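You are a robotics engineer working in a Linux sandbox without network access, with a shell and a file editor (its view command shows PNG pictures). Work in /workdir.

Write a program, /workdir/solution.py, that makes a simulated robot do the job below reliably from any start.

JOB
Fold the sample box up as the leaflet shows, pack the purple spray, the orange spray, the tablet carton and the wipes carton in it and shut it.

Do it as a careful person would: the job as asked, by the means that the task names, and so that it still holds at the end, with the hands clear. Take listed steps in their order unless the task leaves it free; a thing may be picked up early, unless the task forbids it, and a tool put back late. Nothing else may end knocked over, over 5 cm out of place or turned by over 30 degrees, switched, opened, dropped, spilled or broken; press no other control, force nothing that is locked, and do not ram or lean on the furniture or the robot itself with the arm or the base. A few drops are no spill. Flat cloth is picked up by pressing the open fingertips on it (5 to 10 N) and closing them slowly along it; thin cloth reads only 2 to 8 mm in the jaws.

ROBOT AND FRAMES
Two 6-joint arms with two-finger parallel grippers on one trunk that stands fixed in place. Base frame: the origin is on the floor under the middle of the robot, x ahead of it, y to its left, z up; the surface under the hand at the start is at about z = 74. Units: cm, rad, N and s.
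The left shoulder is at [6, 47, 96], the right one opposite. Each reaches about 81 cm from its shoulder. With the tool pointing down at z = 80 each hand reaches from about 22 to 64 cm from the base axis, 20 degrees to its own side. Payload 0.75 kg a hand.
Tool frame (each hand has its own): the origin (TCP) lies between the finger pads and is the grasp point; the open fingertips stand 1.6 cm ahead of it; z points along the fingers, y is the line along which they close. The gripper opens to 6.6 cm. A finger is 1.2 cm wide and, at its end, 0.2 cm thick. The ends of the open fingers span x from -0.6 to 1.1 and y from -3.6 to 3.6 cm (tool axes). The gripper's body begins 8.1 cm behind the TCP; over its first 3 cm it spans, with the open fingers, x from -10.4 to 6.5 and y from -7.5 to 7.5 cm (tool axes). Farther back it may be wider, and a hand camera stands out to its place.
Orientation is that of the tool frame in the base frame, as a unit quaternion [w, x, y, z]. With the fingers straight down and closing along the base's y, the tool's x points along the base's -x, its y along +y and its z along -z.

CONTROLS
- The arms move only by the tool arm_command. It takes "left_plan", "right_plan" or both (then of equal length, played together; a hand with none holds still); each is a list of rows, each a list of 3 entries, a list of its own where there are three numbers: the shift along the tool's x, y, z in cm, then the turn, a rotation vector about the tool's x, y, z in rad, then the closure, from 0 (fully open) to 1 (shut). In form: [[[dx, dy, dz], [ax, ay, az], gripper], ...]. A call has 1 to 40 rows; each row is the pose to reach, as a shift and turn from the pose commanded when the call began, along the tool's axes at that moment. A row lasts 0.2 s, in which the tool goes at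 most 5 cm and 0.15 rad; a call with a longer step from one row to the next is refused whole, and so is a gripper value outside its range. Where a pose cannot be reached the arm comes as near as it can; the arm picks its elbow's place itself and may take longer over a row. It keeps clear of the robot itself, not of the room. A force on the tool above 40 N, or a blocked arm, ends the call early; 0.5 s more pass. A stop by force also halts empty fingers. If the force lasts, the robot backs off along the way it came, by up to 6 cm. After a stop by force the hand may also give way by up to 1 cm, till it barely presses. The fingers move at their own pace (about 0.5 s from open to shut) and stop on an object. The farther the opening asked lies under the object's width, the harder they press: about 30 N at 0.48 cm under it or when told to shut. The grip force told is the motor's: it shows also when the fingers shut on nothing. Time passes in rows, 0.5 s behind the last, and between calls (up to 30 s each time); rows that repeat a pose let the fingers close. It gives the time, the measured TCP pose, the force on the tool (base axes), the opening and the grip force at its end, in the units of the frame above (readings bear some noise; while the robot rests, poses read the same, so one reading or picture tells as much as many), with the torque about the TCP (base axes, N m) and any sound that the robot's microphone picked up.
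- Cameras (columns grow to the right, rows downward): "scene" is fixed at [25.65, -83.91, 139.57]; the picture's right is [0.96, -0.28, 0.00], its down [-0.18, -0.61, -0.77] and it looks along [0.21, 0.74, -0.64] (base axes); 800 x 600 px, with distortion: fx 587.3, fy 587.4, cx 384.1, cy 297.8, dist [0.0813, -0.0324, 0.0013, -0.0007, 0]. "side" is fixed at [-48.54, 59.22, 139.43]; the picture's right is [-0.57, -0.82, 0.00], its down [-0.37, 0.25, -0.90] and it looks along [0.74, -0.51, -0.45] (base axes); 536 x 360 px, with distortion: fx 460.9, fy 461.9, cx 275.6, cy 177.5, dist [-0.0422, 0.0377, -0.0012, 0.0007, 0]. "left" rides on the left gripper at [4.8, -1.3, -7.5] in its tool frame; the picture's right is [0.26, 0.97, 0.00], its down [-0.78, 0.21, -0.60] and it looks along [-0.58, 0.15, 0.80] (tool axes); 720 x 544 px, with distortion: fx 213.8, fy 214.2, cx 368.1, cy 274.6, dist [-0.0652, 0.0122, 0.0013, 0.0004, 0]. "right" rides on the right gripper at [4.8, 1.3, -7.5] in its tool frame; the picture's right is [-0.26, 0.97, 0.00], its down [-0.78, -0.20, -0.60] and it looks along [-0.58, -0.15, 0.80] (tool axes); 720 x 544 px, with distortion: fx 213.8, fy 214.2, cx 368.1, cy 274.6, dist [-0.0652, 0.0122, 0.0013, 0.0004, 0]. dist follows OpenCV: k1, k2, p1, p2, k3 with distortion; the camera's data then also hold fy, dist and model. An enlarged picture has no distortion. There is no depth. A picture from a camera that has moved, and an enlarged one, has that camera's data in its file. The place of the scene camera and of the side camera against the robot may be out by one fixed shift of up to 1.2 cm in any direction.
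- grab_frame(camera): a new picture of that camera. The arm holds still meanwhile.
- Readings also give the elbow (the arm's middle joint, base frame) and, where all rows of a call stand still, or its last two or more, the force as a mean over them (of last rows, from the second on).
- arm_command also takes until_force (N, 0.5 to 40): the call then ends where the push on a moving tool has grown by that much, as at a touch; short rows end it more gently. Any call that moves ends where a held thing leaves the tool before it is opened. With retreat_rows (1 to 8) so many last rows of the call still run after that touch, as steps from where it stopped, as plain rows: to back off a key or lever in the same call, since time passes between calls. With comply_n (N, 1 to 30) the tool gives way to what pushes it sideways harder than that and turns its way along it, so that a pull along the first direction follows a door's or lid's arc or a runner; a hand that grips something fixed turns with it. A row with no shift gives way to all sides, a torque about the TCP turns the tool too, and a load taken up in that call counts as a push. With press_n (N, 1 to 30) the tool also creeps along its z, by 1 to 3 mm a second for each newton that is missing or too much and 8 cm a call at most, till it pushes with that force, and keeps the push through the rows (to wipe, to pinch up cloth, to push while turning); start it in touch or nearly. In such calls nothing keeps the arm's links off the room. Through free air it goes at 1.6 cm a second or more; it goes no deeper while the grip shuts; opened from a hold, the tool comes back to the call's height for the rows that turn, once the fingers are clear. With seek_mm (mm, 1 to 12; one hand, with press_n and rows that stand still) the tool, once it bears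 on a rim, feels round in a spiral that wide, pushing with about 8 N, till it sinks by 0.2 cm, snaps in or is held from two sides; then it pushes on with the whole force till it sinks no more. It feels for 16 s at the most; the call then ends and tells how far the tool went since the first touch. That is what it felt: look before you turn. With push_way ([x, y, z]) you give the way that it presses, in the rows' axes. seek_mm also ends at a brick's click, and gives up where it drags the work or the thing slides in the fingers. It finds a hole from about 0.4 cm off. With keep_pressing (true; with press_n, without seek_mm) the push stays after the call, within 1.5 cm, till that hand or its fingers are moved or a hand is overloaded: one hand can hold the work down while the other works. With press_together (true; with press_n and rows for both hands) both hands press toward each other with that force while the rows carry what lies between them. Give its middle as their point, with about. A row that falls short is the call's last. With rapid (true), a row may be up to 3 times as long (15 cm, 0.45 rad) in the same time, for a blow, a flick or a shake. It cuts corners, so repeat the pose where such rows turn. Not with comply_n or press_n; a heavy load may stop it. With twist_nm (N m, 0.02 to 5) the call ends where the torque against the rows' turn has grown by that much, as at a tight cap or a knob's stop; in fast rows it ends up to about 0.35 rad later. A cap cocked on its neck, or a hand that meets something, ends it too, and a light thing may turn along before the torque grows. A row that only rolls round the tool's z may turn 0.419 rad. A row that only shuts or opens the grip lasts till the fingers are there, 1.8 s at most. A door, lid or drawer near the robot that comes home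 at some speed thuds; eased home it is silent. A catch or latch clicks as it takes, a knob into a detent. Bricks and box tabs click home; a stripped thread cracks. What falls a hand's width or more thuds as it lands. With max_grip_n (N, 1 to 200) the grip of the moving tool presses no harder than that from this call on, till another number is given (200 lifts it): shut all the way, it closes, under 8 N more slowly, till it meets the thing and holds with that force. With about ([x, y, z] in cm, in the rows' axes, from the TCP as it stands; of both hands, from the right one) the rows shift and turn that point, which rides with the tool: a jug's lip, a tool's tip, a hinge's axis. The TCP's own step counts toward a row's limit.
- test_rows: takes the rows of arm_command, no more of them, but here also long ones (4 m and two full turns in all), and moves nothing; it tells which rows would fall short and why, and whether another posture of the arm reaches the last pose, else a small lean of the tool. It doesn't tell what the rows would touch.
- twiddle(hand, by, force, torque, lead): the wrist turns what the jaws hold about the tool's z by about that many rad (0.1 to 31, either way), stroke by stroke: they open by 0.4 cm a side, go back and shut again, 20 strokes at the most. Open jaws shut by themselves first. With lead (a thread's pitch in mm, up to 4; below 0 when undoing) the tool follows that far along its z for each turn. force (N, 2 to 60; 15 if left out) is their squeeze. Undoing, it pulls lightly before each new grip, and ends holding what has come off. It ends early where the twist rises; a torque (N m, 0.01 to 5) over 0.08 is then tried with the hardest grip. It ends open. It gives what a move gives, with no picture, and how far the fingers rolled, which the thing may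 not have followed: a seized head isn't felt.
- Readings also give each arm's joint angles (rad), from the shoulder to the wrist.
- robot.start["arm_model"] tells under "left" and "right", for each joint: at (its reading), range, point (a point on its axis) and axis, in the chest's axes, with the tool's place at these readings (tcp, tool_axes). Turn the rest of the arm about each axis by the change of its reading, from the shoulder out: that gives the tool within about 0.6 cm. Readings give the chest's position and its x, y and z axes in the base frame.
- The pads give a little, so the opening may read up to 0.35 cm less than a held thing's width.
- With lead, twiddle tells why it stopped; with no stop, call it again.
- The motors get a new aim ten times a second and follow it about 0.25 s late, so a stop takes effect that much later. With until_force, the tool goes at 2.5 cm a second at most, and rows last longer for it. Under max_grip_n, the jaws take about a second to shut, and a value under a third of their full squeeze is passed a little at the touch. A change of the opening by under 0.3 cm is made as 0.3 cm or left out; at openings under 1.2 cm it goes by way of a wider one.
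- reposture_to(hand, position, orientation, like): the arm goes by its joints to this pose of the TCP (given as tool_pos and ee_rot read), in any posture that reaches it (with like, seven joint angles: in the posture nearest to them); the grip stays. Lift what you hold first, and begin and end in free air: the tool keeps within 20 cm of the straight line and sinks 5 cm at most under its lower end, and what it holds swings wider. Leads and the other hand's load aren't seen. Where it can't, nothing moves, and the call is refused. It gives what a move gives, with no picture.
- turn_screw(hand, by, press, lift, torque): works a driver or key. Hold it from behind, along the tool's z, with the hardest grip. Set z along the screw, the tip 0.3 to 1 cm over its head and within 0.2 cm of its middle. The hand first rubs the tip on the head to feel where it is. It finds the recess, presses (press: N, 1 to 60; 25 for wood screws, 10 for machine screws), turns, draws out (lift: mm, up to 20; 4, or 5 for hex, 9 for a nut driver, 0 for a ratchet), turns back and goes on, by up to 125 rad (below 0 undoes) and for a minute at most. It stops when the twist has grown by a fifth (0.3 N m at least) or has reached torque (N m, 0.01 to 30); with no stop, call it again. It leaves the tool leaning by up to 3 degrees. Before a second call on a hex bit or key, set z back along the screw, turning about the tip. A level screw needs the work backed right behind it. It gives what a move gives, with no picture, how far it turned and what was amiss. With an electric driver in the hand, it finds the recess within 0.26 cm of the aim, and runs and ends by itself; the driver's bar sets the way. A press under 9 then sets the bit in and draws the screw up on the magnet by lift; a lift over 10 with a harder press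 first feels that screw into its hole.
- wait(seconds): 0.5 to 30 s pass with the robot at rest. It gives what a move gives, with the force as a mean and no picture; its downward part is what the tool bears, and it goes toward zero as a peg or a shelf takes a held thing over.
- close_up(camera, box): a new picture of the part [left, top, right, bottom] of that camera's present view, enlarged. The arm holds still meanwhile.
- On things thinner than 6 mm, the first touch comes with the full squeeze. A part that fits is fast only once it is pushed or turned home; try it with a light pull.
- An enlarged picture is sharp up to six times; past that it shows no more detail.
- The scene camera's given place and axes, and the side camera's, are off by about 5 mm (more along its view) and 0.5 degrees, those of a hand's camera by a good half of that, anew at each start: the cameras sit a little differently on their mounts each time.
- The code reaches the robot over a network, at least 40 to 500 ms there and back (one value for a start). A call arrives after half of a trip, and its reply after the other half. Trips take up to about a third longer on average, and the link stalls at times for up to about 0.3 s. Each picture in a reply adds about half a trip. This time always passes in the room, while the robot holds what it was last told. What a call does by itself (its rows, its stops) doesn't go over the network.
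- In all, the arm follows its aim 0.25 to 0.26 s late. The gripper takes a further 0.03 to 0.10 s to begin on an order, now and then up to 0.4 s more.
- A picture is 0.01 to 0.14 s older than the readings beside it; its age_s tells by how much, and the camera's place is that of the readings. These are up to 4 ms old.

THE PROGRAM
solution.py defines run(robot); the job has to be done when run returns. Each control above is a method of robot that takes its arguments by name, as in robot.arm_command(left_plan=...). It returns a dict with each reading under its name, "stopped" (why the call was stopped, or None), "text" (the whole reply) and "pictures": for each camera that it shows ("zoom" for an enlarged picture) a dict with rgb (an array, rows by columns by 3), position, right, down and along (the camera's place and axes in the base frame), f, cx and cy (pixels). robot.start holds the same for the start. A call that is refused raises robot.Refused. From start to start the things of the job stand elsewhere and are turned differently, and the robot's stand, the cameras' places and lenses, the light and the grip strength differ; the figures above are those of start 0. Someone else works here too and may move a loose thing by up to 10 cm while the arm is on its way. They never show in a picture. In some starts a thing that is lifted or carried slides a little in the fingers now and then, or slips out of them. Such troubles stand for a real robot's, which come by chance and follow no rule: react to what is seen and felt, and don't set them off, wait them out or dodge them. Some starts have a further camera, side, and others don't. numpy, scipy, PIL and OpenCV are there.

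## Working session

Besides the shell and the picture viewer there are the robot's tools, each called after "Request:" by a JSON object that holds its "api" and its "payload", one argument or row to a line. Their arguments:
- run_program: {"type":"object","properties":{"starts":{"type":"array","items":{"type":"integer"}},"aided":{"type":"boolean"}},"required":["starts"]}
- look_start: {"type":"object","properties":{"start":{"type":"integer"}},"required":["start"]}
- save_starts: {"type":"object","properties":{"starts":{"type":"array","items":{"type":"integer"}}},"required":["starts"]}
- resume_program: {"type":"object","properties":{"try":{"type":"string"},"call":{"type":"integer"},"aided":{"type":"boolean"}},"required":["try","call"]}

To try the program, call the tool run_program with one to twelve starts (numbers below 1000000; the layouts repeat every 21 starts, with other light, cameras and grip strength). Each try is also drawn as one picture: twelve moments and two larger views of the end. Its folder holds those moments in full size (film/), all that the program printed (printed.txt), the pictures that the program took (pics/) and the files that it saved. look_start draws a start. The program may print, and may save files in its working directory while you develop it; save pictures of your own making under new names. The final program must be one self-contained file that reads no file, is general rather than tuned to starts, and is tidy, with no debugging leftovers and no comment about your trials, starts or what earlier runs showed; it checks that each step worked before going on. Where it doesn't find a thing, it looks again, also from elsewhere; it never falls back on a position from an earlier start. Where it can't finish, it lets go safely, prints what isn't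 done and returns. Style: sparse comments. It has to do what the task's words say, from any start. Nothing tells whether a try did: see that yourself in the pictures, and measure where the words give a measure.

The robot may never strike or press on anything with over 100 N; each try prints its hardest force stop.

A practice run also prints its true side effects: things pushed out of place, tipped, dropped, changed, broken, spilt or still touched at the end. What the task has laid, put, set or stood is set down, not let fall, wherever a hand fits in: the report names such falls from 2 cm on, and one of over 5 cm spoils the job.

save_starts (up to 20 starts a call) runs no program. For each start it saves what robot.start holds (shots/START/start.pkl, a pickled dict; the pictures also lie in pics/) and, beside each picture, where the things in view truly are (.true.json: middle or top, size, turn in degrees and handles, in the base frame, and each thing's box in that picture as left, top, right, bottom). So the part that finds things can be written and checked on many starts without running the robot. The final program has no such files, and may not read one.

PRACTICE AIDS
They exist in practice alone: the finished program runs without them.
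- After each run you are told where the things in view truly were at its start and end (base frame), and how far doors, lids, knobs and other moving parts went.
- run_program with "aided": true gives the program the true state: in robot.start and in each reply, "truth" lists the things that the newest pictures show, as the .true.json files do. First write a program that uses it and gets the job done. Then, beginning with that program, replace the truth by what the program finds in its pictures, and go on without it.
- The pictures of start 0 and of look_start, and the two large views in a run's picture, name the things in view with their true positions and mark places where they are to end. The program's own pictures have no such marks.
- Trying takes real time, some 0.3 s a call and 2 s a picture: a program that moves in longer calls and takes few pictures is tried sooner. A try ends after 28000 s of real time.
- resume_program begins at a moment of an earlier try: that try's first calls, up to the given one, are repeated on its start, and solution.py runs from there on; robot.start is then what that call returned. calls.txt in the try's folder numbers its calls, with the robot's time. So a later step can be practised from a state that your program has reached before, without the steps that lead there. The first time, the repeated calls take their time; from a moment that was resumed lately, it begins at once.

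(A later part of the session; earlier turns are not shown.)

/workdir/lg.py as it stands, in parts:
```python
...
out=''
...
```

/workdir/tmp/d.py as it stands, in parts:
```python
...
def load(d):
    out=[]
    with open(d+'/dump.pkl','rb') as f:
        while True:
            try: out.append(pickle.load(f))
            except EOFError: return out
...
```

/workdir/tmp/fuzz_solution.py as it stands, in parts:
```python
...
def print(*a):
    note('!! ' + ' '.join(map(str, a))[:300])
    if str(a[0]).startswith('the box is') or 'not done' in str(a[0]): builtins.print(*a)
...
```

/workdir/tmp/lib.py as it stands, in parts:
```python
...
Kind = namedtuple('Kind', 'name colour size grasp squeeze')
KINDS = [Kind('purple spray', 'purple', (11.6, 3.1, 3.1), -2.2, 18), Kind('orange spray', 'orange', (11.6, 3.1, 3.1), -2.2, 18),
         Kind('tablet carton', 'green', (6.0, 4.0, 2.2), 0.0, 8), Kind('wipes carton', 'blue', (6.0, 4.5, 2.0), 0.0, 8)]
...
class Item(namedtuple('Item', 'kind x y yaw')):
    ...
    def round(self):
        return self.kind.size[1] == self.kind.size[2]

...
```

View /workdir/runs/112_start73/film.png

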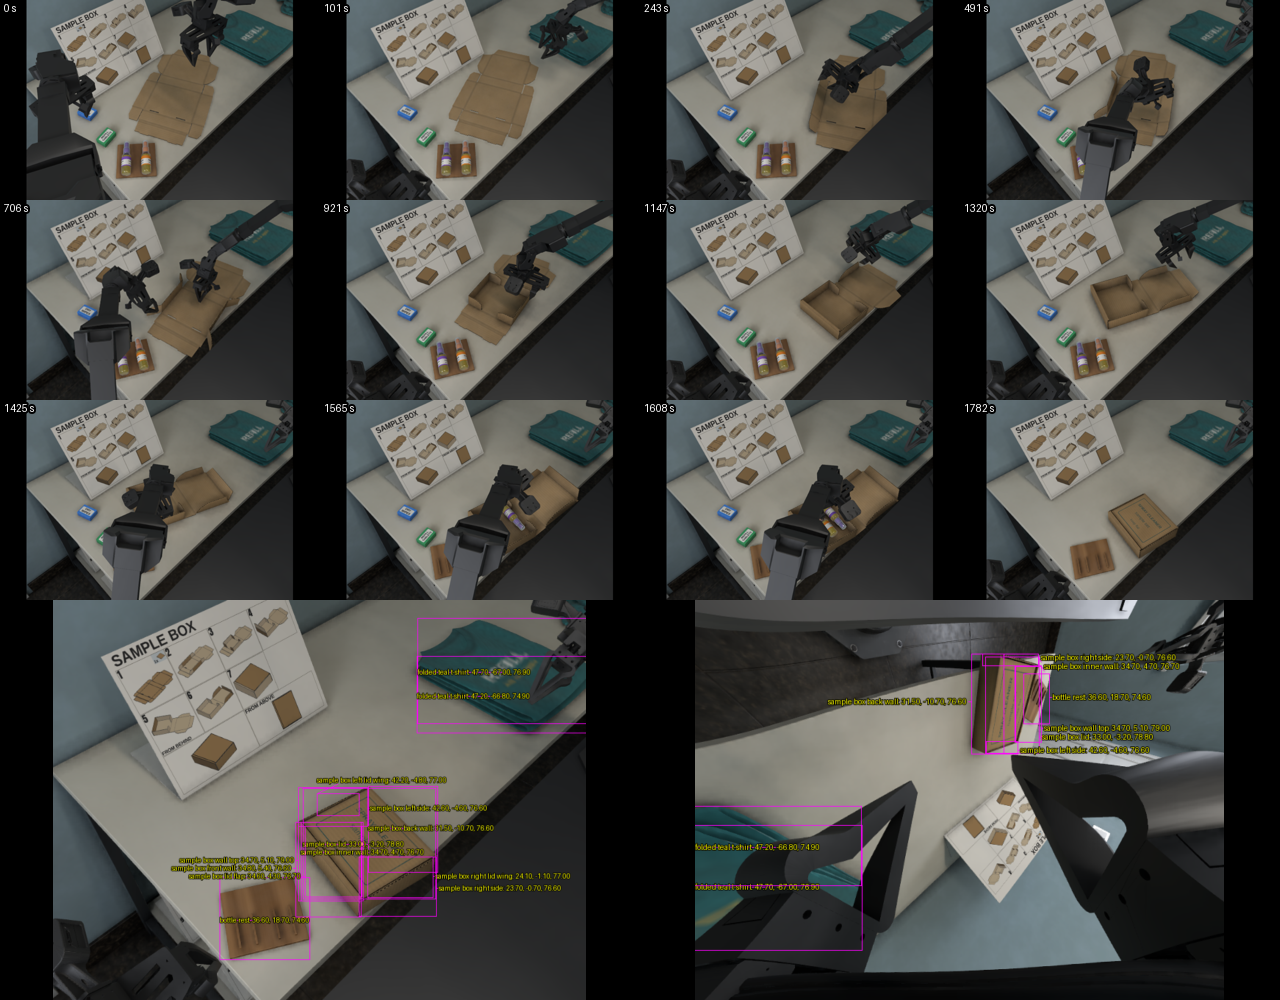

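```bash
cd /workdir && sed -n 1,29p exp/hybrid.py; sed -n 58,140p exp/hybrid.py; cat lg.py
```

```text
# ================= debugging harness (truth-checked vision, logging, dumps)
import pickle, time, builtins
TRUE = {'front': 'front wall', 'rim': 'wall top', 'inner': 'inner wall', 'back': 'back wall', 'lid': 'lid', 'flap': 'lid flap'}
for m, sd in (('+', 'left'), ('-', 'right')):
    TRUE.update({'side' + m: sd + ' side', 'fore ear' + m: sd + ' front ear', 'rear ear' + m: sd + ' back ear', 'wing' + m: sd + ' lid wing'})
np.set_printoptions(precision=2, suppress=True, linewidth=200)
ALL_VIEWS, OVERRIDE = False, False
class Spy:
    def __init__(s, robot):
        s.robot, s.start, s.Refused, s.T, s.t, s.n = robot, robot.start, robot.Refused, {}, 0, 0
        s.mock = type(robot).__name__ == 'Mock'; s.take(robot.start)
    def take(s, r):
        s.T.update({t['name']: t for t in r.get('truth', [])}); s.t = r.get('time_s', s.t)
        for p in r.get('pictures', {}).values(): p['call'] = s.n
    def __getattr__(s, name):
        def call(**k):
            s.n += 1; r = getattr(s.robot, name)(**k); s.take(r); return r
        return call
def true_box():
    T = SPY.T
    if 'sample box' not in T: return None
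    return Box(*T['sample box']['centre'][:2], wrap(T['sample box']['yaw'] - 180), {k: T.get('sample box ' + n, {'now': 0})['now'] for k, n in ((k, TRUE[k]) for k in CREASES)})
def true_item(kind):
    g = SPY.T.get(kind.name)
    return g and Item(kind, *g['centre'][:2], g['yaw'] + 90 * bool(kind.grasp))
def brief(box, names=None):
    return f'({box.x:.1f},{box.y:.1f},{box.yaw:.0f}) ' + ' '.join(f'{k}={v:.0f}' for k, v in box.angles.items() if (k in names if names is not None else abs(v) > 1))
                self.plan.park(h)
            return
        super().survey()
        def tell():
            note(f'surveyed {brief(self.plan.box)} {self.plan.box.yaw:.2f} edge {self.plan.table_edge} fixed {list(self.fixed)} n {[self.sighted(h) for h in HANDS]} misfit {np.sqrt((self.misfit[39:] ** 2).mean()):.2f}', [])
            for h in HANDS: note(f'   {h} {self.errors[h] * np.repeat([57.3, 57.3, 1, 57.3, 1, 57.3], 3)}')
        tell()
        dump(dict(what='survey', errors=dict(self.errors), fixed=self.fixed, home=vars(self.plan.home), edge=self.plan.table_edge, sightings=[tuple(s) for s in self.sightings], truth=true_box() and vars(true_box())))
    def look(self, hand, changed=()):
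        if SPY.mock:
            if 'front' in changed and 'rim' in changed and self.plan.box.angles['front'] > 45:
                self.rolls = getattr(self, 'rolls', 0) + 1
                if self.rolls > 1: self.plan.box, self.body.clicks = self.plan.box.folded(LOCKED), 2
            if len(changed) == 3 and changed[0] in SIDES and abs(self.plan.box.angles[changed[1]]) < 5: self.plan.box = self.plan.box.folded({n: np.random.uniform(-42, -15) for n in changed[1:]})
            self.plan.box = self.plan.box.stepped(np.random.randn(17) * np.array([0.1] * 3 + [1.0 if n in changed else 0.05 for n in CREASES]) * SPY.robot.noise)
            return
        guess, cache, lost = self.plan.box, [], None
        def tap(source):
            def views(hand):
                for v in source(self, hand):
                    cache.append(v); yield v
            return views
        self.views, self.fresh_views = tap(PlainEyes.views), tap(PlainEyes.fresh_views)
        try: super().look(hand, changed)
        except Trouble as why: lost = why
        used = len(cache)
        got, true = self.plan.box, true_box()
        dump(dict(what='look', guess=(guess.x, guess.y, guess.yaw, guess.angles), true=true and (true.x, true.y, true.yaw, true.angles), changed=list(changed), clutter=self.clutter(), views=[recipe(v) for v in cache], used=used))
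        if lost:
            note(f'   look {used} LOST', changed); raise lost
        if not true: return note(f'   look {used} {brief(got, changed)}')
        err = np.array([got.x - true.x, got.y - true.y, got.yaw - true.yaw]) - self.bias
        off = {n: round(got.angles[n] - true.angles[n]) for n in CREASES if abs(got.angles[n] - true.angles[n]) > 4}
        bad = np.abs(err[:2]).max() > 0.5 or abs(err[2]) > 2
        if changed or bad or off: note(f'   look {used} {"BAD " * bool(bad)}{err} {off or ""}', changed)
    def bias(self):
        home, true = self.plan.home, self.true_home
        return np.array([home.x - true.x, home.y - true.y, home.yaw - true.yaw])
    def __init__(self, planner):
        super().__init__(planner); self.true_home = true_box()
        if SPY.mock: SPY.robot.plan = planner
plain_spot, plain_run = spot, run
def spot(views, kind):
    if SPY.mock: return next((i for i in SPY.robot.plan.contents() if i.kind == kind), None) or SPY.robot.items.setdefault(kind, true_item(kind))
    item = plain_spot(views, kind)
    dump(dict(what='spot', kind=kind.name, got=item and tuple(item[1:]), true=SPY.T.get(kind.name), views=[recipe(v) for v in views]))
    return item
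def run(robot):
    global SPY
    SPY = Spy(robot)
    if SPY.mock:
        plain_put, plain_forget = Packer.placing, Packer.forget_load
        def placing(self, *a):
            r = plain_put(self, *a); self.slot = r[1] and r[1].args; return r
        def forget(self):
            it = self.slot; d = self.plan.box.R @ EY * max(self.plan.box.local(it.points())[:, 1].max() - 5.4, 0) * self.within(it, 8.2, 7.3, 6.95)
            robot.items[self.held[1]] = it._replace(x=it.x - d[0], y=it.y - d[1]); plain_forget(self)
        Packer.placing, Packer.forget_load, Packer.has = placing, forget, lambda *a: True
        Eyes.view = lambda *a: type('V', (), {'cover': lambda *a: 0})(); Worker.too_high = lambda *a: 0.0; Worker.astray = lambda *a: np.zeros(3)
    try: plain_run(SPY)
    except Exception:
        import traceback
        note('CRASH ' + traceback.format_exc()); builtins.print('CRASH', traceback.format_exc().splitlines()[-1])
"""lg.py DIR [from_call [to_call]] : compact log, one line per action"""
import sys,re
d=sys.argv[1]; a=int(sys.argv[2]) if len(sys.argv)>2 else 0; b=int(sys.argv[3]) if len(sys.argv)>3 else 99999
out=''
for l in open(f'/workdir/runs/{d}/log.txt'):
    m=re.match(r' *(\d+) +(\d+) (.*)',l)
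    if not m: out+='\n'+l.rstrip(); continue
    n,t,s=int(m[1]),m[2],m[3]
    if not a<=n<=b or 'register' in s or re.match(r' +(left|right) \[',s): continue
    top=not s.startswith('  ') and not s.startswith('!!')
    s=re.sub(r' +',' ',s).strip()
    s=re.sub(r'\[ ?(-?[\d.]+) +(-?[\d.]+) +(-?[\d.]+) ?\]',lambda m:'' if 'look' in s and 'BAD' not in s else m[0],s)
    for x,y in (('stopped in row','stop'),(' hand): the force on the tool passed its limit at',')F'),(' hand): the held thing left the tool',')LEFT'),(' rows',''),('right','R'),('left','L'),('fore ear','fe'),('rear ear','re'),('side','s'),('stroke','S'),('front','f'),('inner','i'),('miss R ','m'),('miss L ','mL'),('look ','lk'),(' | ',' '),('plan ','p'),('peak ','k'),('wing','w'),(', ',','),('=','')):
        s=s.replace(x,y)
    s=re.sub(r' +',' ',s)
    out+=(f'\n{n} ' if top else ' ; ')+s
print(out.strip())
```

```bash
cd /workdir && cat src/h_eyes.py
```

```text
# ---------------------------------------------------------------- looking

Sighting = namedtuple('Sighting', 'hand q R t weight')
ERRORS = np.repeat([0.05, 0.05, 0.6, 0.009, 0.3, 0.006], 3)
FLAT = np.full(len(CREASES), 0.01)
LINK = block((-4.5, 4.5), (-4.5, 4.5), (-4.5, 4.5))
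STRIP = np.stack(np.meshgrid(np.arange(12, 44, 0.5), np.arange(-42, 26), [TABLE]), -1)[:, :, 0]


def matched(views, box, names=PANELS):
    """The length (pixels) of those panels' edges that is in view, and the share of it that the pictures bear out."""
    panel, length, sharp = np.hstack([view.contour(box) for view in views])
    length = length * np.isin(panel, [list(PANELS).index(name) for name in names])
    return length.sum(), length @ (sharp > 0.35) / (length.sum() + 1)


def recognise(views, guess, changed):
    """The box as the pictures show it, and how unsure (cm or degrees) its x, y, yaw and folds remain."""
    loose = [3 + CREASES.index(name) for name in changed]
    spread = np.array([1.5, 1.5, 4] + [15 if name in changed else 2.5 if abs(guess.angles[name]) > 3 else 0.7 for name in CREASES])
    steps = np.diag([2.0, 2.0, 6.0] + [12.0] * len(CREASES))[[0, 1, 2] + loose]
    step = climb(lambda step: sum(view.cover(guess.stepped(step)) for view in views) - 120 * np.abs(step / spread).sum(),
                 0 * spread, steps, 3)[0]
    found = []
    for box in [guess] + [guess.stepped(step)] * bool(step.any()):
        tried = [copy.copy(view) for view in views]
        box = adjust(tried, box, spread)[0]
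        for name in changed:
            box = max((box.folded({name: angle}) for angle in [box.angles[name], *range(-45 * ('ear' in name), 125, 3)]),
                      key=lambda box: sum(view.agreement(box) for view in tried) - 0.5 * abs(box.angles[name] - guess.angles[name]))
        box, known = adjust(tried, box, spread, ((2.5, 1.8), (1.3, 1.0)))
        found.append((sum(view.agreement(box) for view in tried), box, known, tried))
    _, box, known, views = max(found, key=lambda entry: entry[0])
    doubt = np.sqrt(np.diag(np.linalg.inv(known + np.diag(priors(views, spread)))))[:len(spread)]
    if matched(views, box)[1] < 0.7:
        doubt[:3] = spread[:3]
    for name, index in zip(changed, loose):
        length, share = matched(views, box, [name, 'lid', 'flap', *WINGS] if name in ('back', 'lid') else [name])
        if length < 40 or share < 0.55:
            doubt[index] = spread[index]
    return box, doubt


def cast_about(views, guess, changed):
    """A fresh guess for a box that is far from where it was expected, or folded quite otherwise."""
    def cover(box):
        return sum(view.cover(box) * (np.linalg.norm(view.t - guess.origin) / view.f[0]) ** 2 for view in views)

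    def moved(box):
        steps = itertools.product(range(-12, 13, 3), range(-12, 13, 3), range(-45, 46, 15))
        step = climb(lambda step: cover(box.stepped(step)), max(steps, key=lambda step: cover(box.stepped(step))), np.diag([2, 2, 8]), 2)[0]
        return box.stepped(step)

    def refolded(box):
        for name in changed:
            names = [name] + [PANELS[name].parent] * (PANELS[name].parent in changed)
            box = max([box] + [box.folded(dict(zip(names, angles))) for angles in itertools.product(range(0, 106, 15), repeat=len(names))],
                      key=cover)
        return box

    return max((refolded(moved(guess)), moved(refolded(guess))), key=cover)


def register(view, blank):
    """Move a camera to where its picture of the flat blank puts it; returns what the picture tells, if it is a good one."""
    scale = np.repeat([1, 0.6 / np.linalg.norm(view.t - blank.origin)], 3)

    def score(change):
        moved = copy.copy(view)
        moved.move(*np.split(change * scale, 2))
        return moved.cover(blank) - 60 * change @ change

    view.move(*np.split(climb(score, np.zeros(6), np.eye(6), 2)[0] * scale, 2))
    view.slack = (1.0, scale[3])
    for _ in range(3):
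        known = adjust([view], blank, np.r_[1e-3, 1e-3, 1e-3, FLAT])[1][-6:, -6:]
    length, share = matched([view], blank)
    note(f'   register {length:.0f} {share:.2f}') #DEBUG
    return known if length > 400 and share > 0.85 else None


def ground_in(view):
    """Where on the strip before the robot a view shows something grey, and where that is light."""
    grey = view.free * (view.rgb[..., 0] - view.rgb[..., 2] < BROWN)
    return np.array([view.sample(image, view.pixels(STRIP)) for image in (grey, grey * (view.rgb.mean(2) > 0.5))])


def edge_of(ground):
    """The x at which the table begins; unlike a glint on the floor, it is light from every side."""
    grey, light = ground + 1e-3
    share = np.average(light / grey, axis=0, weights=np.minimum(grey, 3))
    return STRIP[0, 3 + np.argmax(np.convolve(share, np.repeat([1, -1], 3), 'valid')), 0]


class Eyes:
    """Calibrates the arms and cameras on the flat blank, then keeps track of the box and the goods."""

    def __init__(self, planner):
        self.plan, self.body, self.robot = planner, planner.body, planner.body.robot
        start = self.robot.start
        self.lens = start['pictures']
        self.white = {camera: white_of(picture) for camera, picture in self.lens.items()}
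        self.fixed = {camera: (camera_axes(picture), np.array(picture['position'], float))
                      for camera, picture in self.lens.items() if camera not in HANDS}
        self.errors, self.mount, self.sightings, self.rest = {hand: 0 * ERRORS for hand in HANDS}, {}, [], {}
        for hand in HANDS:
            R, picture = Rotation.from_quat(np.roll(start[hand + '_ee_rot'], -1)).as_matrix(), self.lens[hand]
            self.mount[hand] = R.T @ camera_axes(picture), np.subtract(picture['position'], start[hand + '_tool_pos']) @ R

    def camera(self, hand, q):
        """Where a hand's camera truly is at these joint readings."""
        (R, t), errors = self.mount[hand], self.errors[hand]
        place, axes = self.body.arm[hand].place(q)
        return axes @ turn(errors[15:]) @ R, place + axes @ (t + errors[12:15])

    def robot_parts(self, camera):
        parts = []
        for hand, arm in self.body.arm.items():
            pose, joints = self.body.pose(hand), arm.chain(arm.q)[3]
            parts += [part @ pose.R.T + pose.p for part in np.split(finger_corners(pose.w), 2) + HOUSING * (hand != camera)]
            parts += [np.vstack([joints[k] + LINK, joints[k + 1] + LINK]) for k in (1, 2) if hand != camera]
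        return parts

    def view(self, camera, picture=None):
        picture = picture or self.robot.grab_frame(camera=camera)['pictures'][camera]
        if camera not in HANDS:
            return View(picture, self.white[camera], *self.fixed[camera], self.robot_parts(camera))
        arm, tool = self.body.arm[camera], camera_axes(picture) @ self.mount[camera][0].T
        q = Arm(camera).solve(picture['position'] - tool @ self.mount[camera][1], tool)
        if np.abs(q - arm.q).max() < 0.1:
            arm.q = q
        return View(picture, self.white[camera], *self.camera(camera, arm.q), self.robot_parts(camera))

    def close_view(self, camera):
        """An enlarged view of the box."""
        lens, (R, t) = self.lens[camera], self.fixed.get(camera) or self.camera(camera, self.body.arm[camera].q)
        v = (self.plan.box.world(self.plan.box.points()) - t) @ R
        pixels = v[:, :2] / np.maximum(v[:, 2:], 1) * lens['f'] + [lens['cx'], lens['cy']]
        margin = 5 * lens['f'] / np.linalg.norm(v, axis=1).mean()
        low, high = np.clip([pixels.min(0) - margin, pixels.max(0) + margin], 0, lens['rgb'].shape[1::-1]).astype(int)
        if (high - low).min() < 40 or (high - low).max() > 450:
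            return self.view(camera)
        return self.view(camera, self.robot.close_up(camera=camera, box=low.tolist() + high.tolist())['pictures']['zoom'])

    @staticmethod
    def find_blank(views):
        def score(place):
            return sum(view.cover(Box(*place)) * (np.linalg.norm(view.t - [40, 0, TABLE]) / view.f[0]) ** 2 for view in views)

        seeds = sorted(itertools.product((34, 44, 54), (-24, -12, 0, 12), range(-180, 180, 30)), key=score)[-4:]
        place = max((climb(score, seed, np.diag([4, 4, 12])) for seed in seeds), key=lambda found: found[1])[0]
        for view in views:
            view.slack = (0.8, 0.01)
        box = adjust(views, Box(*place), np.r_[2, 2, 5, FLAT])[0]
        length, share = matched(views, box)
        return box if length > 350 and share > 0.7 else None

    def sight(self, hand):
        """Note where a picture of the flat blank puts the hand's camera, and now and then calibrate anew."""
        box, view = self.plan.box, self.view(hand)
        known = register(view, box)
        if known is not None:
            unsure = np.linalg.inv(known + np.diag(np.repeat([0.01, 10], 3))) + np.diag(np.repeat([0.02, 0.0006], 3) ** 2)
            self.sightings.append(Sighting(hand, self.body.arm[hand].q, box.R.T @ view.R, box.local(view.t),
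                                           np.linalg.cholesky(np.linalg.inv(unsure)).T))
            if self.sighted(hand) in (1, 3, 6):
                self.settle()
        return view

    def sighted(self, hand):
        return sum(sighting.hand == hand for sighting in self.sightings)

    def settle(self):
        """Fit the errors of both arms and cameras, and the blank's place, to all sightings."""
        def misfits(values):
            box, found = self.plan.home.stepped(values[:3] * 1.5), [values]
            for hand, errors in zip(HANDS, values[3:].reshape(2, -1) * ERRORS):
                self.errors[hand] = errors
                self.body.arm[hand].calibrate(errors)
            for hand, q, R, t, weight in self.sightings:
                axes, place = self.camera(hand, q)
                found.append(weight @ np.r_[place - box.world(t), cv2.Rodrigues(axes @ (box.R @ R).T)[0][:, 0]])
            self.plan.box = box
            return np.concatenate(found)

        start = np.concatenate([np.zeros(3)] + [self.errors[hand] / ERRORS for hand in HANDS])
        best = least_squares(misfits, start, loss='soft_l1', f_scale=2.0, max_nfev=40).x
        misfits(best)
        self.misfit = misfits(best) #DEBUG

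    def lookouts(self, hand, count):
        """Poses over the blank that are as unlike each other as the arm's joints allow."""
        box, arm = self.plan.box, self.body.arm[hand]
        poses = [lifted(Pose(box.world((x, y, 0)) - R[:, 2] * 14, R), TABLE + 11)
                 for x, y in itertools.product((-9, 9), (12, -3, -20)) for _, R in attitudes((0, 20, 38))]
        joints = arm.solve(np.array([pose.p for pose in poses]), np.array([pose.R for pose in poses]))
        fit = [k for k in np.flatnonzero(arm.at_ease(joints) & (np.abs(joints[:, 5]) < 2.4))
               if hand_corners(poses[k])[:, 0].min() > 15 and poses[k].p[0] > PLATFORM_X + 5 and self.plan.clears_room([poses[k]])]
        marks, chosen = joints * [3, 3, 3, 1.3, 2, 0.8], []
        while len(chosen) < min(count, len(fit)):
            chosen.append(max(fit, key=lambda k: np.linalg.norm(marks[k] - marks[chosen], axis=1).min(initial=99)))
        while chosen:
            nearest = min(chosen, key=lambda k: np.abs(joints[k] - arm.q).max())
            chosen.remove(nearest)
            yield poses[nearest]

    def visit(self, hand, pose):
        try:
            self.plan.travel(hand, pose)
        except Trouble as why:
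            print(why)
            return False
        return True

    def survey(self):
        """Find the blank, calibrate the arms and the cameras on it and find the table's edge."""
        plan, ground = self.plan, 0
        plan.box = self.find_blank([self.view(camera, self.lens[camera]) for camera in self.fixed])
        if not plan.box:
            for hand in HANDS:
                plan.park(hand)
            plan.box = self.find_blank([self.view(camera) for camera in self.lens])
        if not plan.box:
            raise Trouble('the flat box is not to be seen')
        plan.home = plan.box
        self.debug('home') #DEBUG
        for hand in HANDS:
            self.sight(hand)
            plan.park(hand)
            self.sight(hand)
        for hand in HANDS:
            ground += sum(ground_in(self.sight(hand)) for pose in self.lookouts(hand, 11) if self.visit(hand, pose))
            if self.sighted(hand) < 6:
                raise Trouble(f'the {hand} arm could not be calibrated')
            plan.park(hand)
        self.settle()
        plan.home = plan.box
        for camera in list(self.fixed):
            view = self.close_view(camera)
            if register(view, plan.box) is None:
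                del self.fixed[camera]
            else:
                self.fixed[camera] = view.R, view.t
        plan.table_edge = edge_of(ground)

    def look(self, hand, changed=()):
        """Find the box anew, with more cameras and from elsewhere if need be; changed names creases that have been worked."""
        needed = np.array([0.15, 0.15, 0.8] + [{'rim': 99, 'inner': 12}.get(name, 2.0) if name in changed else 99 for name in CREASES])
        guess = self.plan.box
        for afresh in (False, True):
            views, changed = [], [name for name in CREASES if name in changed or afresh and name == 'back' and 'lid' in changed]
            for view in self.fresh_views(hand) if afresh else self.views(hand):
                views.append(view.without(self.clutter()))
                if len(views) < (len(self.fixed) + 2 if afresh else 1 + bool(changed or self.body.load)):
                    continue
                if afresh:
                    guess = cast_about(views, self.plan.box, changed)
                box, doubt = recognise(views, guess, changed)
                if (doubt < needed * (1 + 2 * (len(views) > len(self.fixed) + 1))).all():
                    self.plan.box = box
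                    return
        if (doubt > 3 * needed)[:3].any():
            raise Trouble('the box cannot be made out')
        self.plan.box = box

    def clutter(self):
        """The goods that are packed or held, whose edges could be taken for the box's."""
        return [item.points() for item in self.plan.contents()] + [
            load * 1.2 @ self.body.pose(hand).R.T + self.body.pose(hand).p for hand, load in self.body.load.items()]

    def views(self, hand):
        view = self.view(hand)
        view.slack = (0.06, 0.002)
        yield view
        for camera in [*self.fixed, other(hand)]:
            yield self.close_view(camera)
        yield from self.views_from_above(hand, [self.plan.box.world((0, y, 0)) for y in (2, -10)])

    def fresh_views(self, hand):
        for one in (hand, other(hand)):
            self.plan.park(one)
        yield from (self.view(camera) for camera in (*self.fixed, *HANDS))
        yield from self.views_from_above(hand, [self.plan.box.world((0, y, 0)) for y in (2, -10)])

    def views_from_above(self, hand, targets):
        """A view of each target, each time with the hand turned another way."""
        plan, arm, taken = self.plan, self.body.arm[hand], []
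        for target in targets:
            poses = [lifted(Pose(target - R[:, 2] * 20, R), TABLE + max(plan.box.top, 12) + 4) for _, R in attitudes((0, 25, 40))]
            joints = arm.solve(np.array([pose.p for pose in poses]), np.array([pose.R for pose in poses]))
            fit = [k for k in np.flatnonzero(arm.at_ease(joints)) if plan.clears_room([poses[k]])
                   and all(angle_between(poses[k], pose) > 1.0 for pose in taken)]
            if fit:
                taken.append(poses[min(fit, key=lambda k: np.abs(joints[k] - arm.q).max() + 2 * poses[k].R[2, 2])])
                plan.make_way(hand, taken[-1])
                if self.visit(hand, taken[-1]):
                    yield self.view(hand)

    def note_goods(self, views):
        """Bring the goods that are not yet packed up to date, as far as these views show them."""
        plan = self.plan
        for kind in KINDS:
            item = None if kind in plan.packed else spot(views, kind)
            if item:
                plan.goods[kind] = item
                self.rest.setdefault(kind, item.ground() if item.round else NOTHING)
        plan.things = np.vstack([NOTHING, *self.rest.values(), *(item.ground() for item in plan.goods.values())])

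    def watch_goods(self):
        self.note_goods([self.view(camera) for camera in [*list(self.fixed)[:1], HANDS[0]]])

    def locate(self, kind, hand):
        """Where that thing is now; it is looked for with every camera, and then from above."""
        views = itertools.chain((self.view(camera) for camera in (hand, *self.fixed, other(hand))),
                                self.views_from_above(HANDS[0], [self.plan.box.origin] + [
                                    np.array([x, y, TABLE]) for x, y in ((36, 20), (54, 22), (66, 20), (52, 2), (34, 4))]))
        item = next(filter(None, (spot([view], kind) for view in views)), None)
        if not item:
            raise Trouble(f'the {kind.name} is not to be seen')
        return item
```

```bash
cd /workdir && cat > tmp/restmove.py <<'P'
import sys,glob,re,os; sys.path.insert(0,'/workdir'); os.chdir('/workdir')
from tmp.d import *
for d in sorted(sum([glob.glob(f'runs/{r}_*') for r in sys.argv[1:]],[])):
    log=[(int(l[:4]),l.rstrip()) for l in open(d+'/log.txt') if re.match(r' *\d+ +\d+ ',l)]
    last={}
    try: E=load(d)
    except Exception: continue
    firstpick={k:min([n for n,l in log if 'gripped' in l and True],default=9999) for k in('purple spray',)}
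    picks=[n for n,l in log if 'gripped' in l]
    for e in E:
        if e['what']=='spot' and e['true'] and 'spray' in e['kind']:
            c=e['views'][0]['call']; p=np.array(e['true']['centre'][:2]); y=e['true']['yaw']
            lim=picks[0 if 'purple' in e['kind'] else 1] if len(picks)>1 else 9999
            if c and c<lim:
                if e['kind'] in last and np.linalg.norm(p-last[e['kind']][1])>0.45:
                    c0,p0,y0=last[e['kind']]
                    acts=[re.sub(r' +',' ',l[10:50]) for n,l in log if c0<=n<=c and not l[10:].startswith('  ')]
                    print(d[5:],e['kind'][:3],c0,c,p0,(p-p0).round(1),round(y-y0),acts[:5])
                last[e['kind']]=(c,p,y)
P
python3 tmp/restmove.py 112 104 103 | grep -v ' ora ' | cut -c1-230
```

```text
103_start53 pur 453 478 [35.3 20. ] [0.1 0.6] 0 ['stroke right side- (0, -24, -1) plan 99 ']
104_start56 pur 680 721 [37.3 20.3] [-0.2 -1.6] 1 ['prise left - -8.0 12']
112_start73 pur 383 425 [37.2 20.7] [1.  0.7] 10 [' drag left to (42.9,-10.2,32) | (42.5,-1', 'stroke left side- (3, 34, -1) plan 62 pe']
112_start78 pur 189 215 [28.4 19.5] [-0.4  0.5] -2 ['stroke right side+ (3, 0, -1) plan 93 pe']
```

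```bash
cd /workdir && python3 lg.py 112_start80 1150 | cut -c1-420; echo; python3 lg.py 112_start78 1230 | cut -c1-420
```

```text
; lk2 {'rim': -8,'i': 5} (47.5,-2.8,-19) flap38 ; lk1 {'rim': -8,'i': 5} (47.5,-2.8,-19)
1164 S R flap (0,0,1) p113 k33 dip -3.0 ; m-0.12 [0.3 0.19] ; op 2.6(2.82) 0N (47.6,-2.6,-19) flap112 ; lk2 {'rim': -8,'i': 5} (47.6,-2.5,-19) flap59 ; lk1 {'rim': -8,'i': 6} (47.6,-2.5,-19)
1189 straighten R s+ ; eased (47.6,-2.4,-19) s+89 s-89 w+91 w-86 ; lk2 {'rim': -8,'i': 6} (47.6,-2.4,-19) s+89 ; lk2 {'rim': -8,'i': 6} (47.6,-2.4,-19)
1210 straighten L s- ; eased (47.1,-2.2,-19) s+89 s-89 w+91 w-86 ; lk2 {'rim': -8,'i': 6} (47.1,-2.2,-19) s-89 ; lk2 {'rim': -8,'i': 7} (47.1,-2.2,-19) ; lk2 {'rim': -9,'i': 6} (37.0,-7.9,-19)
1236 drag L to (36.8,-8.0,-19) (37.0,-7.9,-19) s+89 s-89 ; lk1 {'rim': -9,'i': 6} (37.0,-7.9,-19)
1249 lift R ('+',1,78,24) ; mL-0.21 [0.13 0.05] ; top op 0.22 (37.2,-7.8,-18) back-0 lid4 re+89 re-89 w+88 w-86 ; lk2 {'rim': -9,'i': 6} (36.9,-7.9,-19) back23 lid-1 ; check purple spray False [-5.16 28.62 0.3 ] -67 err -0.4,0.7,-0 true 41.3,20.4,76.1,-85 tilt 90 ; lk1 {'rim': -9,'i': 7} (36.9,-7.9,-19) ; lk1 {'rim': -9,'i': 7,'flap': -4} (33.0,-2.0,-12)
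1292 drag R to (32.7,-1.7,-12) (33.0,-2.0,-12) s+89 s-89
1302 pick L purple spray (Grip(spin180,lean-24,along0,width3.1),0) err -0.3,0.2,-0 true 41.3,20.4,76.1,-85 tilt 90 ; between True err -0.4,0.7,1 true 41.3,20.4,76.1,-85 tilt 90 ; mL0.20 [ 0.04 -0.07] ; gripped 2.93 16.0N [-0.19 0.16] err -0.1,0.3,-0 true 41.1,20.3,76.2,-85 tilt 90 ; lk2 {'rim': -10,'i': 6} (33.0,-2.0,-12)
1319 put [ 0.12 -5.83 0.3 ] 180 cost 0.2 op 2.93 err 0.2,-0.3,-0 true 31.4,-7.1,82.8,168 tilt 90 ; down 0.03 off [0.06 0.2 ] [0.09 0.02] op 2.93 err 0.1,-0.2,-0 true 31.5,-7.2,75.8,168 tilt 90 ; check purple spray True [-0.35 -5.39 0.3 ] 180 err -0.2,0.2,0 true 31.5,-7.1,75.8,168 tilt 90 ; check orange spray False [-2.5 21.33 0.3 ] -90 err -0.1,0.3,-17 true 34.8,19.4,76.1,-85 tilt 90
1342 pick L orange spray (Grip(spin0,lean0,along0,width3.1),0) err -0.1,-0.4,0 true 34.8,19.4,76.1,-85 tilt 90
1348 pick L orange spray (Grip(spin0,lean0,along0,width3.1),0) err -0.2,-0.3,-0 true 34.8,19.4,76.1,-85 tilt 90 ; between True err -0.2,-0.5,-0 true 34.8,19.4,76.1,-85 tilt 90 ; mL0.17 [-0.14 0.08] ; gripped 2.93 15.8N [-0.37 0.14] err 0.1,-0.3,-0 true 34.5,19.4,76.2,-85 tilt 90 ; lk2 {'rim': -9,'i': 7} (33.0,-2.0,-12)
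1365 put [-1.67 -1.55 0.3 ] -0 cost 8.9 op 2.93 err 0.1,-0.1,-1 true 30.7,-2.9,82.7,-11 tilt 90 ; down -0.19 off [-0.21 0.28] [-0.04 0.14] op 2.93 err -0.0,-0.1,-1 true 30.8,-2.9,75.8,-11 tilt 90 ; check orange spray True [-1.66 -1.07 0.3 ] 2 err 0.1,0.1,1 true 30.8,-2.7,75.8,-11 tilt 90 ; check tablet carton False [11.09 21.99 0.3 ] 30 err -3.9,2.6,11 true 52.0,14.8,75.1,7 tilt 0
1386 pick L tablet carton (Grip(spin0,lean0,along0,width4.0),0) err -0.3,0.1,-1 true 52.0,14.8,75.1,7 tilt 0
1392 pick L tablet carton (Grip(spin0,lean-12,along0,width4.0),0) err -0.4,0.1,1 true 52.0,14.8,75.1,7 tilt 0 ; between True err -0.3,-0.0,0 true 52.0,14.8,75.1,7 tilt 0 ; mL-0.46 [0.07 0.03] ; gripped 3.92 6.5N [ 0.33 -0.21] err -0.5,0.2,0 true 52.1,14.7,75.2,8 tilt 0 ; lk2 {'rim': -9,'i': 7} (33.0,-2.0,-12)
1409 put [-3.62 3.88 0.3 ] 90 cost 0.3 op 3.92 err -0.2,-0.5,0 true 30.1,3.2,81.6,78 tilt 1 ; down 0.20 off [-0.03 0. ] [ 0.13 -0.38] op 3.96 err 0.0,1.4,0 true 29.9,1.3,75.4,78 tilt 0 ; check tablet carton True [-3.6 2.67 0.3 ] 88 err -0.2,0.2,-2 true 29.9,1.3,75.4,78 tilt 0 ; check wipes carton False [27.59 19.01 0.3 ] 70 err -0.2,-0.2,4 true 63.8,11.3,75.0,54 tilt 0
1432 pick L wipes carton (Grip(spin270,lean-34,along-1.2,width6.0),0) err -0.6,0.3,1 true 63.8,11.3,75.0,54 tilt 0 ; between True err -0.6,0.6,0 true 63.8,11.3,75.0,54 tilt 0 ; mL-0.48 [-0.07 -0.19] ; gripped 5.9 5.4N [-0.43 -0.12] err -0.4,0.6,-0 true 63.6,11.0,75.0,55 tilt 0 ; lk2 {'rim': -9,'i': 7} (33.1,-2.0,-13)
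1449 put [17.27 14.83 0.3 ] 12 cost 21.1 op 5.9 err -0.4,0.5,0 true 53.4,8.5,82.0,0 tilt 0 ; down -0.46 off [-0.04 -0.08] [ 0.06 -0.16] op 5.9 err -0.6,0.8,0 true 53.6,8.2,75.0,0 tilt 1 ; check wipes carton False [17.75 14.45 0.3 ] 12 err -0.2,0.3,-1 true 53.6,8.2,75.0,0 tilt 0
1469 pick L wipes carton (Grip(spin0,lean-24,along1.2,width4.5),-10) err -0.4,0.2,0 true 53.6,8.2,75.0,0 tilt 0 ; between True err -0.4,0.3,-2 true 53.6,8.2,75.0,0 tilt 0 ; mL-0.49 [0.18 0.08] ; gripped 4.62 7.2N [0.36 0.05] err -0.4,0.0,0 true 53.6,8.4,75.0,0 tilt 0 ; lk2 {'rim': -10,'i': 6} (33.1,-2.0,-13)
1486 put [3.77 3.74 0.3 ] -90 cost 0.3 op 4.6 err -0.1,0.1,-0 true 37.5,1.1,82.2,-102 tilt 11 ; down -0.59 off [-0.14 -0.03] [-0.06 -0.23] op 4.4 err 0.3,1.7,1 true 37.1,-0.5,75.3,-103 tilt 1 ; check wipes carton True [3.61 2.01 0.3 ] 89 err -0.2,0.1,-0 true 37.1,-0.5,75.3,-103 tilt 0 ; check purple spray True [-0.44 -5.96 0.3 ] -175 err -0.4,-0.2,4 true 31.6,-7.1,75.9,168 tilt 90 ; check orange spray True [-1.75 -2.
1518 push -12 -45 0 -46 (33.1,-2.0,-12) back23 lid-2 flap59 re+89 re-89 w+90 w-86 ; mL-0.15 [-0.17 -0.16] ; ajar 107508 (33.2,-2.2,-13) back90 lid58 flap59 s+89 s-89 w+90 w-87 ; caught (33.2,-2.1,-13) back90 lid62 flap62 ; tuck [0. 0. 0.] (33.2,-2.1,-12) back90 lid65 flap106 ; tuck [ 0. 0. -0.09] (33.2,-2.1,-13) back90 lid77 flap104 ; rolled (33.2,-2.1,-12) back90 lid86 flap93 ; pressed -0.06 (33.2,-2.1,-12) back90 l

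; m-0.11 [-0.13 0.02] ; op 2.68(2.80) 0N (31.0,-6.9,36) flap116 ; lk2 {'fe+': -7,'fe-': -5} (31.0,-6.9,36) flap60 ; lk1 {'fe+': -5,'fe-': -5} (31.0,-6.9,36)
1257 straighten L s+ ; eased (31.1,-6.7,36) s+89 s-90 w+87 w-91 ; lk2 {'fe+': -5,'fe-': -6} (31.1,-6.7,36) s+89 ; lk1 {'fe+': -5,'fe-': -6} (31.1,-6.7,36)
1277 straighten R s- ; eased (30.9,-6.9,35) s+89 s-90 w+87 w-91 ; lk2 {'fe+': -6,'fe-': -5} (30.9,-6.9,35) s-90 ; lk1 {'fe+': -6,'fe-': -5} (30.9,-6.9,35)
1302 lift R ('-',1,78,24) ; mL-0.03 [0.07 0.09] ; top op 0.22 (30.9,-7.0,35) back0 lid2 re+90 re-89 w+87 w-90 ; lk2 {'fe+': -6,'fe-': -5} (31.0,-7.0,36) back25 lid-1 ; check purple spray False [13.41 24.73 0.3 ] 114 err 0.7,-0.2,0 true 27.5,21.1,76.1,149 tilt 90 ; lk1 {'fe+': -4,'fe-': -5} (31.0,-7.0,36) ; lk1 {'fe+': -4,'fe-': -5} (33.1,1.9,25)
1345 drag L to (33.4,1.9,24) (33.1,1.9,25) s+89 s-90
1353 pick L purple spray (Grip(spin180,lean0,along0,width3.1),0) err 0.7,-0.0,-0 true 27.5,21.1,76.1,149 tilt 90 ; between True err 0.8,-0.1,-0 true 27.5,21.1,76.1,149 tilt 90 ; mL0.36 [0.03 0.07] ; gripped 2.92 17.6N [-0.11 0.39] err 0.4,-0.3,-0 true 27.8,21.4,76.2,149 tilt 90 ; lk2 {'fe+': -4,'fe-': -6} (33.1,1.9,25)
1370 put [ 0.02 -5.7 0.3 ] 0 cost 0.2 op 2.92 err 0.6,0.1,-1 true 35.4,-3.6,83.2,25 tilt 90 ; down -0.08 off [0.02 0.12] [ 0.04 -0.04] op 2.92 err 0.6,-0.1,-1 true 35.4,-3.4,75.8,25 tilt 90 ; check purple spray True [ 0.04 -5.52 0.3 ] 1 err 0.6,-0.0,0 true 35.4,-3.3,75.8,25 tilt 90 ; check orange spray False [ 9.04 24.59 0.3 ] 114 err 0.9,0.9,-11 true 30.8,26.9,76.2,149 tilt 90
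1395 pick L orange spray (Grip(spin180,lean0,along0,width3.1),0) err 0.7,-0.1,-0 true 30.8,26.9,76.2,149 tilt 90 ; between True err 0.9,-0.1,-0 true 30.8,26.9,76.2,149 tilt 90 ; mL0.33 [-0.08 -0.01] ; gripped 2.92 18.2N [-0.26 0.24] err 0.6,-0.1,-0 true 30.9,26.9,76.2,149 tilt 90 ; lk2 {'fe+': -5,'fe-': -6,'w-': -5} (33.1,1.8,25)
1412 put [ 1.56 -1.6 0.3 ] 180 cost 8.7 op 2.92 err 0.3,-0.2,-1 true 35.5,1.0,83.0,205 tilt 90 ; down -0.14 off [-0. 0.32] [-0.08 -0.36] op 2.92 err 0.0,0.5,-2 true 35.8,0.3,75.8,206 tilt 90 ; check orange spray True [ 1.47 -2.22 0.3 ] -179 err 0.3,-0.2,-0 true 35.7,0.4,75.8,206 tilt 90 ; check tablet carton False [22.3 18.63 0.3 ] -23 err 2.3,0.9,-72 true 44.0,26.9,75.1,-106 tilt 0
1435 pick L tablet carton (Grip(spin0,lean0,along0,width4.0),0) err 0.7,-0.2,2 true 44.0,26.9,75.1,-106 tilt 0
1441 pick L tablet carton (Grip(spin0,lean0,along0,width4.0),0) err 0.8,-0.3,-0 true 44.0,26.9,75.1,-106 tilt 0 ; between True err 0.8,-0.4,-2 true 44.0,26.9,75.1,-106 tilt 0 ; mL-0.32 [-0.26 -0.08] ; gripped 3.9 7.1N [-0.35 -0.13] err 1.1,-0.3,0 true 43.7,26.9,75.1,-107 tilt 0 ; lk2 {'fe+': -5,'fe-': -6} (33.1,1.8,25)
1458 put [-3.65 3.34 0.3 ] -90 cost 0.0 op 3.9 err 0.7,-0.1,-1 true 28.3,3.3,81.8,115 tilt 1 ; down 0.06 off [0.02 0.14] [ 0.08 -0.28] op 3.92 err -0.0,0.8,-1 true 29.0,2.4,75.4,115 tilt 0 ; check tablet carton True [-3.51 2.23 0.3 ] -90 err 0.5,-0.1,-0 true 29.0,2.3,75.4,115 tilt 0 ; check wipes carton False [27.37 5.45 0.3 ] 121 err 0.7,-0.9,-2 true 55.6,18.9,75.0,148 tilt 0
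1479 pick L wipes carton (Grip(spin0,lean-12,along0,width4.5),0) err 0.5,-0.2,-0 true 55.6,18.9,75.0,148 tilt 0 ; between True err 0.5,-0.1,0 true 55.6,18.9,75.0,148 tilt 0 ; mL-0.37 [-0.02 -0.17] ; gripped 4.4 6.4N [ 0.08 -0.31] err 0.5,0.1,-1 true 55.6,18.6,75.2,149 tilt 0 ; lk2 {'fe+': -5,'fe-': -6,'w-': -5} (33.2,1.8,25)
1496 put [3.69 3.43 0.3 ] -90 cost 0.0 op 4.4 err 0.5,-0.0,-1 true 35.1,6.3,81.0,115 tilt 2 ; down 0.32 off [0.12 0.07] [ 0.18 -0.41] op 4.42 err -0.3,1.2,0 true 35.9,5.1,75.3,114 tilt 0 ; check wipes carton True [3.87 1.91 0.3 ] 90 err 0.5,-0.1,1 true 35.9,5.1,75.3,114 tilt 0 ; check purple spray True [ 0.03 -6.24 0.3 ] -6 err 0.8,-0.3,-2 true 35.5,-3.7,75.9,20 tilt 90 ; check orange spray True [ 1.62 -3.02 0.3 ] -1
1529 push 0 -45 12 -46 (33.3,1.6,24) back25 lid-1 flap60 re+90 re-87 w+87 w-90 ; mL0.07 [-0.17 -0.35] ; ajar 107145 (33.3,1.6,24) back90 lid59 flap60 s+89 s-90 w+87 w-90 ; caught (33.3,1.6,24) back90 lid62 flap64 ; tuck [ 0. 0. -0.09] (33.3,1.6,25) back90 lid67 flap104 ; tuck [-0. 0. -0.11] (33.3,1.6,24) back90 lid78 flap102 ; rolled (33.3,1.6,24) back89 lid87 flap92 ; pressed 0.05 (33.3,1.6,24) back88 lid93 flap87 w
```

```bash
cd /workdir && cat > tmp/restseries.py <<'P'
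import sys,glob,re,os; sys.path.insert(0,'/workdir'); os.chdir('/workdir')
from tmp.d import *
for d in sys.argv[1:]:
    d='runs/'+d; last=None; out=[]
    for e in load(d):
        if e['what']=='spot' and e['true'] and 'purple' in e['kind']:
            v=(*e['true']['centre'][:2],e['true']['yaw'])
            if v!=last: out.append(f"{e['views'][0]['call']}:{v[0]},{v[1]},{v[2]:.0f}")
            last=v
    print(d,' '.join(out))
P
python3 tmp/restseries.py 112_start80 112_start78 112_start73 112_start72; python3 lg.py 112_start80 90 620 | cut -c1-330
```

```text
runs/112_start80 109:42.1,19.0,-166 183:41.9,19.4,-167 208:41.6,19.7,-171 234:41.5,19.8,-171 260:41.5,20.0,-172 283:41.5,20.1,-173 307:41.4,20.2,-174 331:41.4,20.4,-175 371:41.3,20.4,-175 1330:31.5,-7.1,78 1498:31.6,-7.1,78
runs/112_start78 115:28.4,19.5,67 215:28.0,20.0,65 243:27.9,20.4,63 274:27.9,20.7,62 297:27.8,20.8,62 320:27.5,21.1,59 1381:35.4,-3.3,-65 1508:35.5,-3.7,-70
runs/112_start73 113:37.1,20.3,-131 383:37.2,20.7,-130 425:38.2,21.4,-120 1338:32.3,-8.1,78 1476:32.1,-8.7,78
runs/112_start72 111:27.6,26.2,-92 1344:31.2,-5.7,76 1478:31.3,-6.3,76
108 surveyed (39.7,-8.2,-26) -25.66 edge 24.5 fixed ['scene','s'] n [13,13] misfit 1.19 (39.9,-8.4,-26)
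118 S R s+ (3,0,-1) p43 k30 dip -3.0 ; m-0.02 [-0.03 0.08] ; op 4.42(6.06) 0N (39.4,-8.2,-26) s+8 ; lk2 (39.2,-8.2,-27) s+8
142 S R s+ (3,0,-1) p56 k29 dip -3.0 ; m-0.10 [-0.19 0.02] ; op 5.3(5.24) 5N (39.2,-8.2,-27) s+56 ; lk3 (39.2,-8.2,-27) s+24
167 S R s+ (3,0,-1) p77 k28 dip -3.0 ; m-0.18 [-0.2 0.09] ; op 4.49(4.67) 5N (39.1,-8.2,-27) s+81 ; lk3 (38.4,-7.9,-27) s+39
192 S R s+ (3,0,-1) p98 k28 dip -3.0 ; m-0.08 [-0.23 -0.04] ; op 3.19(3.76) 0N (38.4,-7.8,-27) s+107 ; lk3 (36.7,-7.2,-28) s+55
217 S R s+ (0,0,-1) p153 k32 dip -3.0 ; m-0.08 [0.03 0.08] ; op 1.17(1.28) 8N (36.7,-7.2,-28) s+140 ; lk2 (36.4,-7.1,-28) s+74 fe+-0 re+-0
243 S R s+ (0,12,-1) p165 k30 dip -3.0 ; m-0.06 [-0.19 -0.01] ; !! stop 20 (R)F 40 N,of 25 ; lk2 (36.1,-7.0,-28) s+81 fe+-8 re+-8
268 S R s+ (5.5,0,-1) p165 k30 dip -3.7 ; m-0.19 [-0.23 -0.16] ; op 1.28(1.09) 11N (36.1,-7.0,-28) s+149 ; lk2 (35.8,-6.8,-27) s+85 fe+-11 re+-11
292 S R s+ (3,0,-1) p163 k31 dip -3.7 ; m-0.09 [-0.18 0.05] ; op 1.32(1.24) 8N (35.7,-6.8,-27) s+149 ; lk2 (35.4,-6.6,-26) s+87 fe+-12 re+-12
316 S R s+ (3,0,-1) p163 k30 dip -3.7 ; m-0.17 [-0.19 0.05] ; op 1.28(1.18) 10N (35.4,-6.6,-26) s+149 ; lk2 (34.8,-6.4,-25) s+88 fe+-11 re+-11 ; lk2 (39.1,-11.9,-36) s+88
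349 drag R to (38.8,-12.0,-36) (39.1,-11.9,-36) s+88 s-0
356 S R s- (-3,0,1) p42 k33 dip -3.0 ; m-0.11 [-0.14 -0.19] ; op 4.49(6.09) 0N (39.5,-12.3,-36) s-13 ; lk2 (39.8,-12.6,-36) s-13
380 S R s- (-3,-12,1) p58 k33 dip -3.0 ; m-0.19 [-0.13 -0.3 ] ; !! stop 16 (R)F 40 N,of 21 ; lk2 (39.7,-12.1,-36) s-9
405 S R s- (-5.5,0,1) p50 k33 dip -3.7 ; m-0.21 [-0.13 -0.2 ] ; op 5.06(5.87) 5N (40.2,-12.4,-37) s-41 ; lk2 (41.1,-13.0,-37) s-17
428 S R s- (-5.5,0,1) p62 k33 dip -3.7 ; m-0.19 [-0.05 -0.28] ; op 4.71(5.09) 5N (41.2,-13.0,-37) s-65 ; lk2 (41.3,-13.1,-37) s-31
451 S R s- (-5.5,0,1) p79 k33 dip -3.7 ; m-0.14 [-0.14 -0.25] ; op 3.96(4.58) 0N (41.3,-13.0,-37) s-89 ; lk2 (42.0,-13.6,-37) s-44
475 S R s- (-3,0,1) p99 k33 dip -3.7 ; m-0.18 [-0.11 -0.1 ] ; op 3.12(3.71) 0N (42.0,-13.5,-37) s-107 ; lk2 (43.7,-15.2,-38) s-54
498 S R s- (-5.5,0,1) p153 k32 dip -3.7 ; m-0.19 [-0.05 -0.21] ; op 1.14(1.27) 10N (43.8,-15.1,-38) s-143 ; lk2 (44.1,-15.4,-38) s-74 fe-1 re-1
523 S R s- (-5.5,0,1) p165 k31 dip -3.7 ; m-0.12 [-0.16 -0.25] ; !! stop 20 (R)F 40 N,of 25 ; lk2 (44.5,-15.6,-39) s-80 fe--9 re--9
549 S R s- (-5.5,-12,1) p165 k31 dip -2.3 ; m-0.11 [0.17 0.08] ; op 1.25(1.09) 20N (44.6,-15.6,-39) s-161 ; lk2 (44.5,-15.9,-38) s-89 fe--38 re--38 ; lk2 (36.5,-9.6,0) s+88
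582 drag R to (36.2,-9.5,0) (36.5,-9.6,0) s+88 s-88 ; lk2 (36.5,-9.6,0) fe+-11
600 sweep L fe+ cost 0.28 h15 [12. 34.] (36.5,-9.6,0) s+88 fe+-11 ; m-0.21 [ 0.12 -0.13] ; bent (36.5,-9.6,0) s+74 fe+160 ; lk2 (36.4,-9.7,0) s+74 fe+83
```

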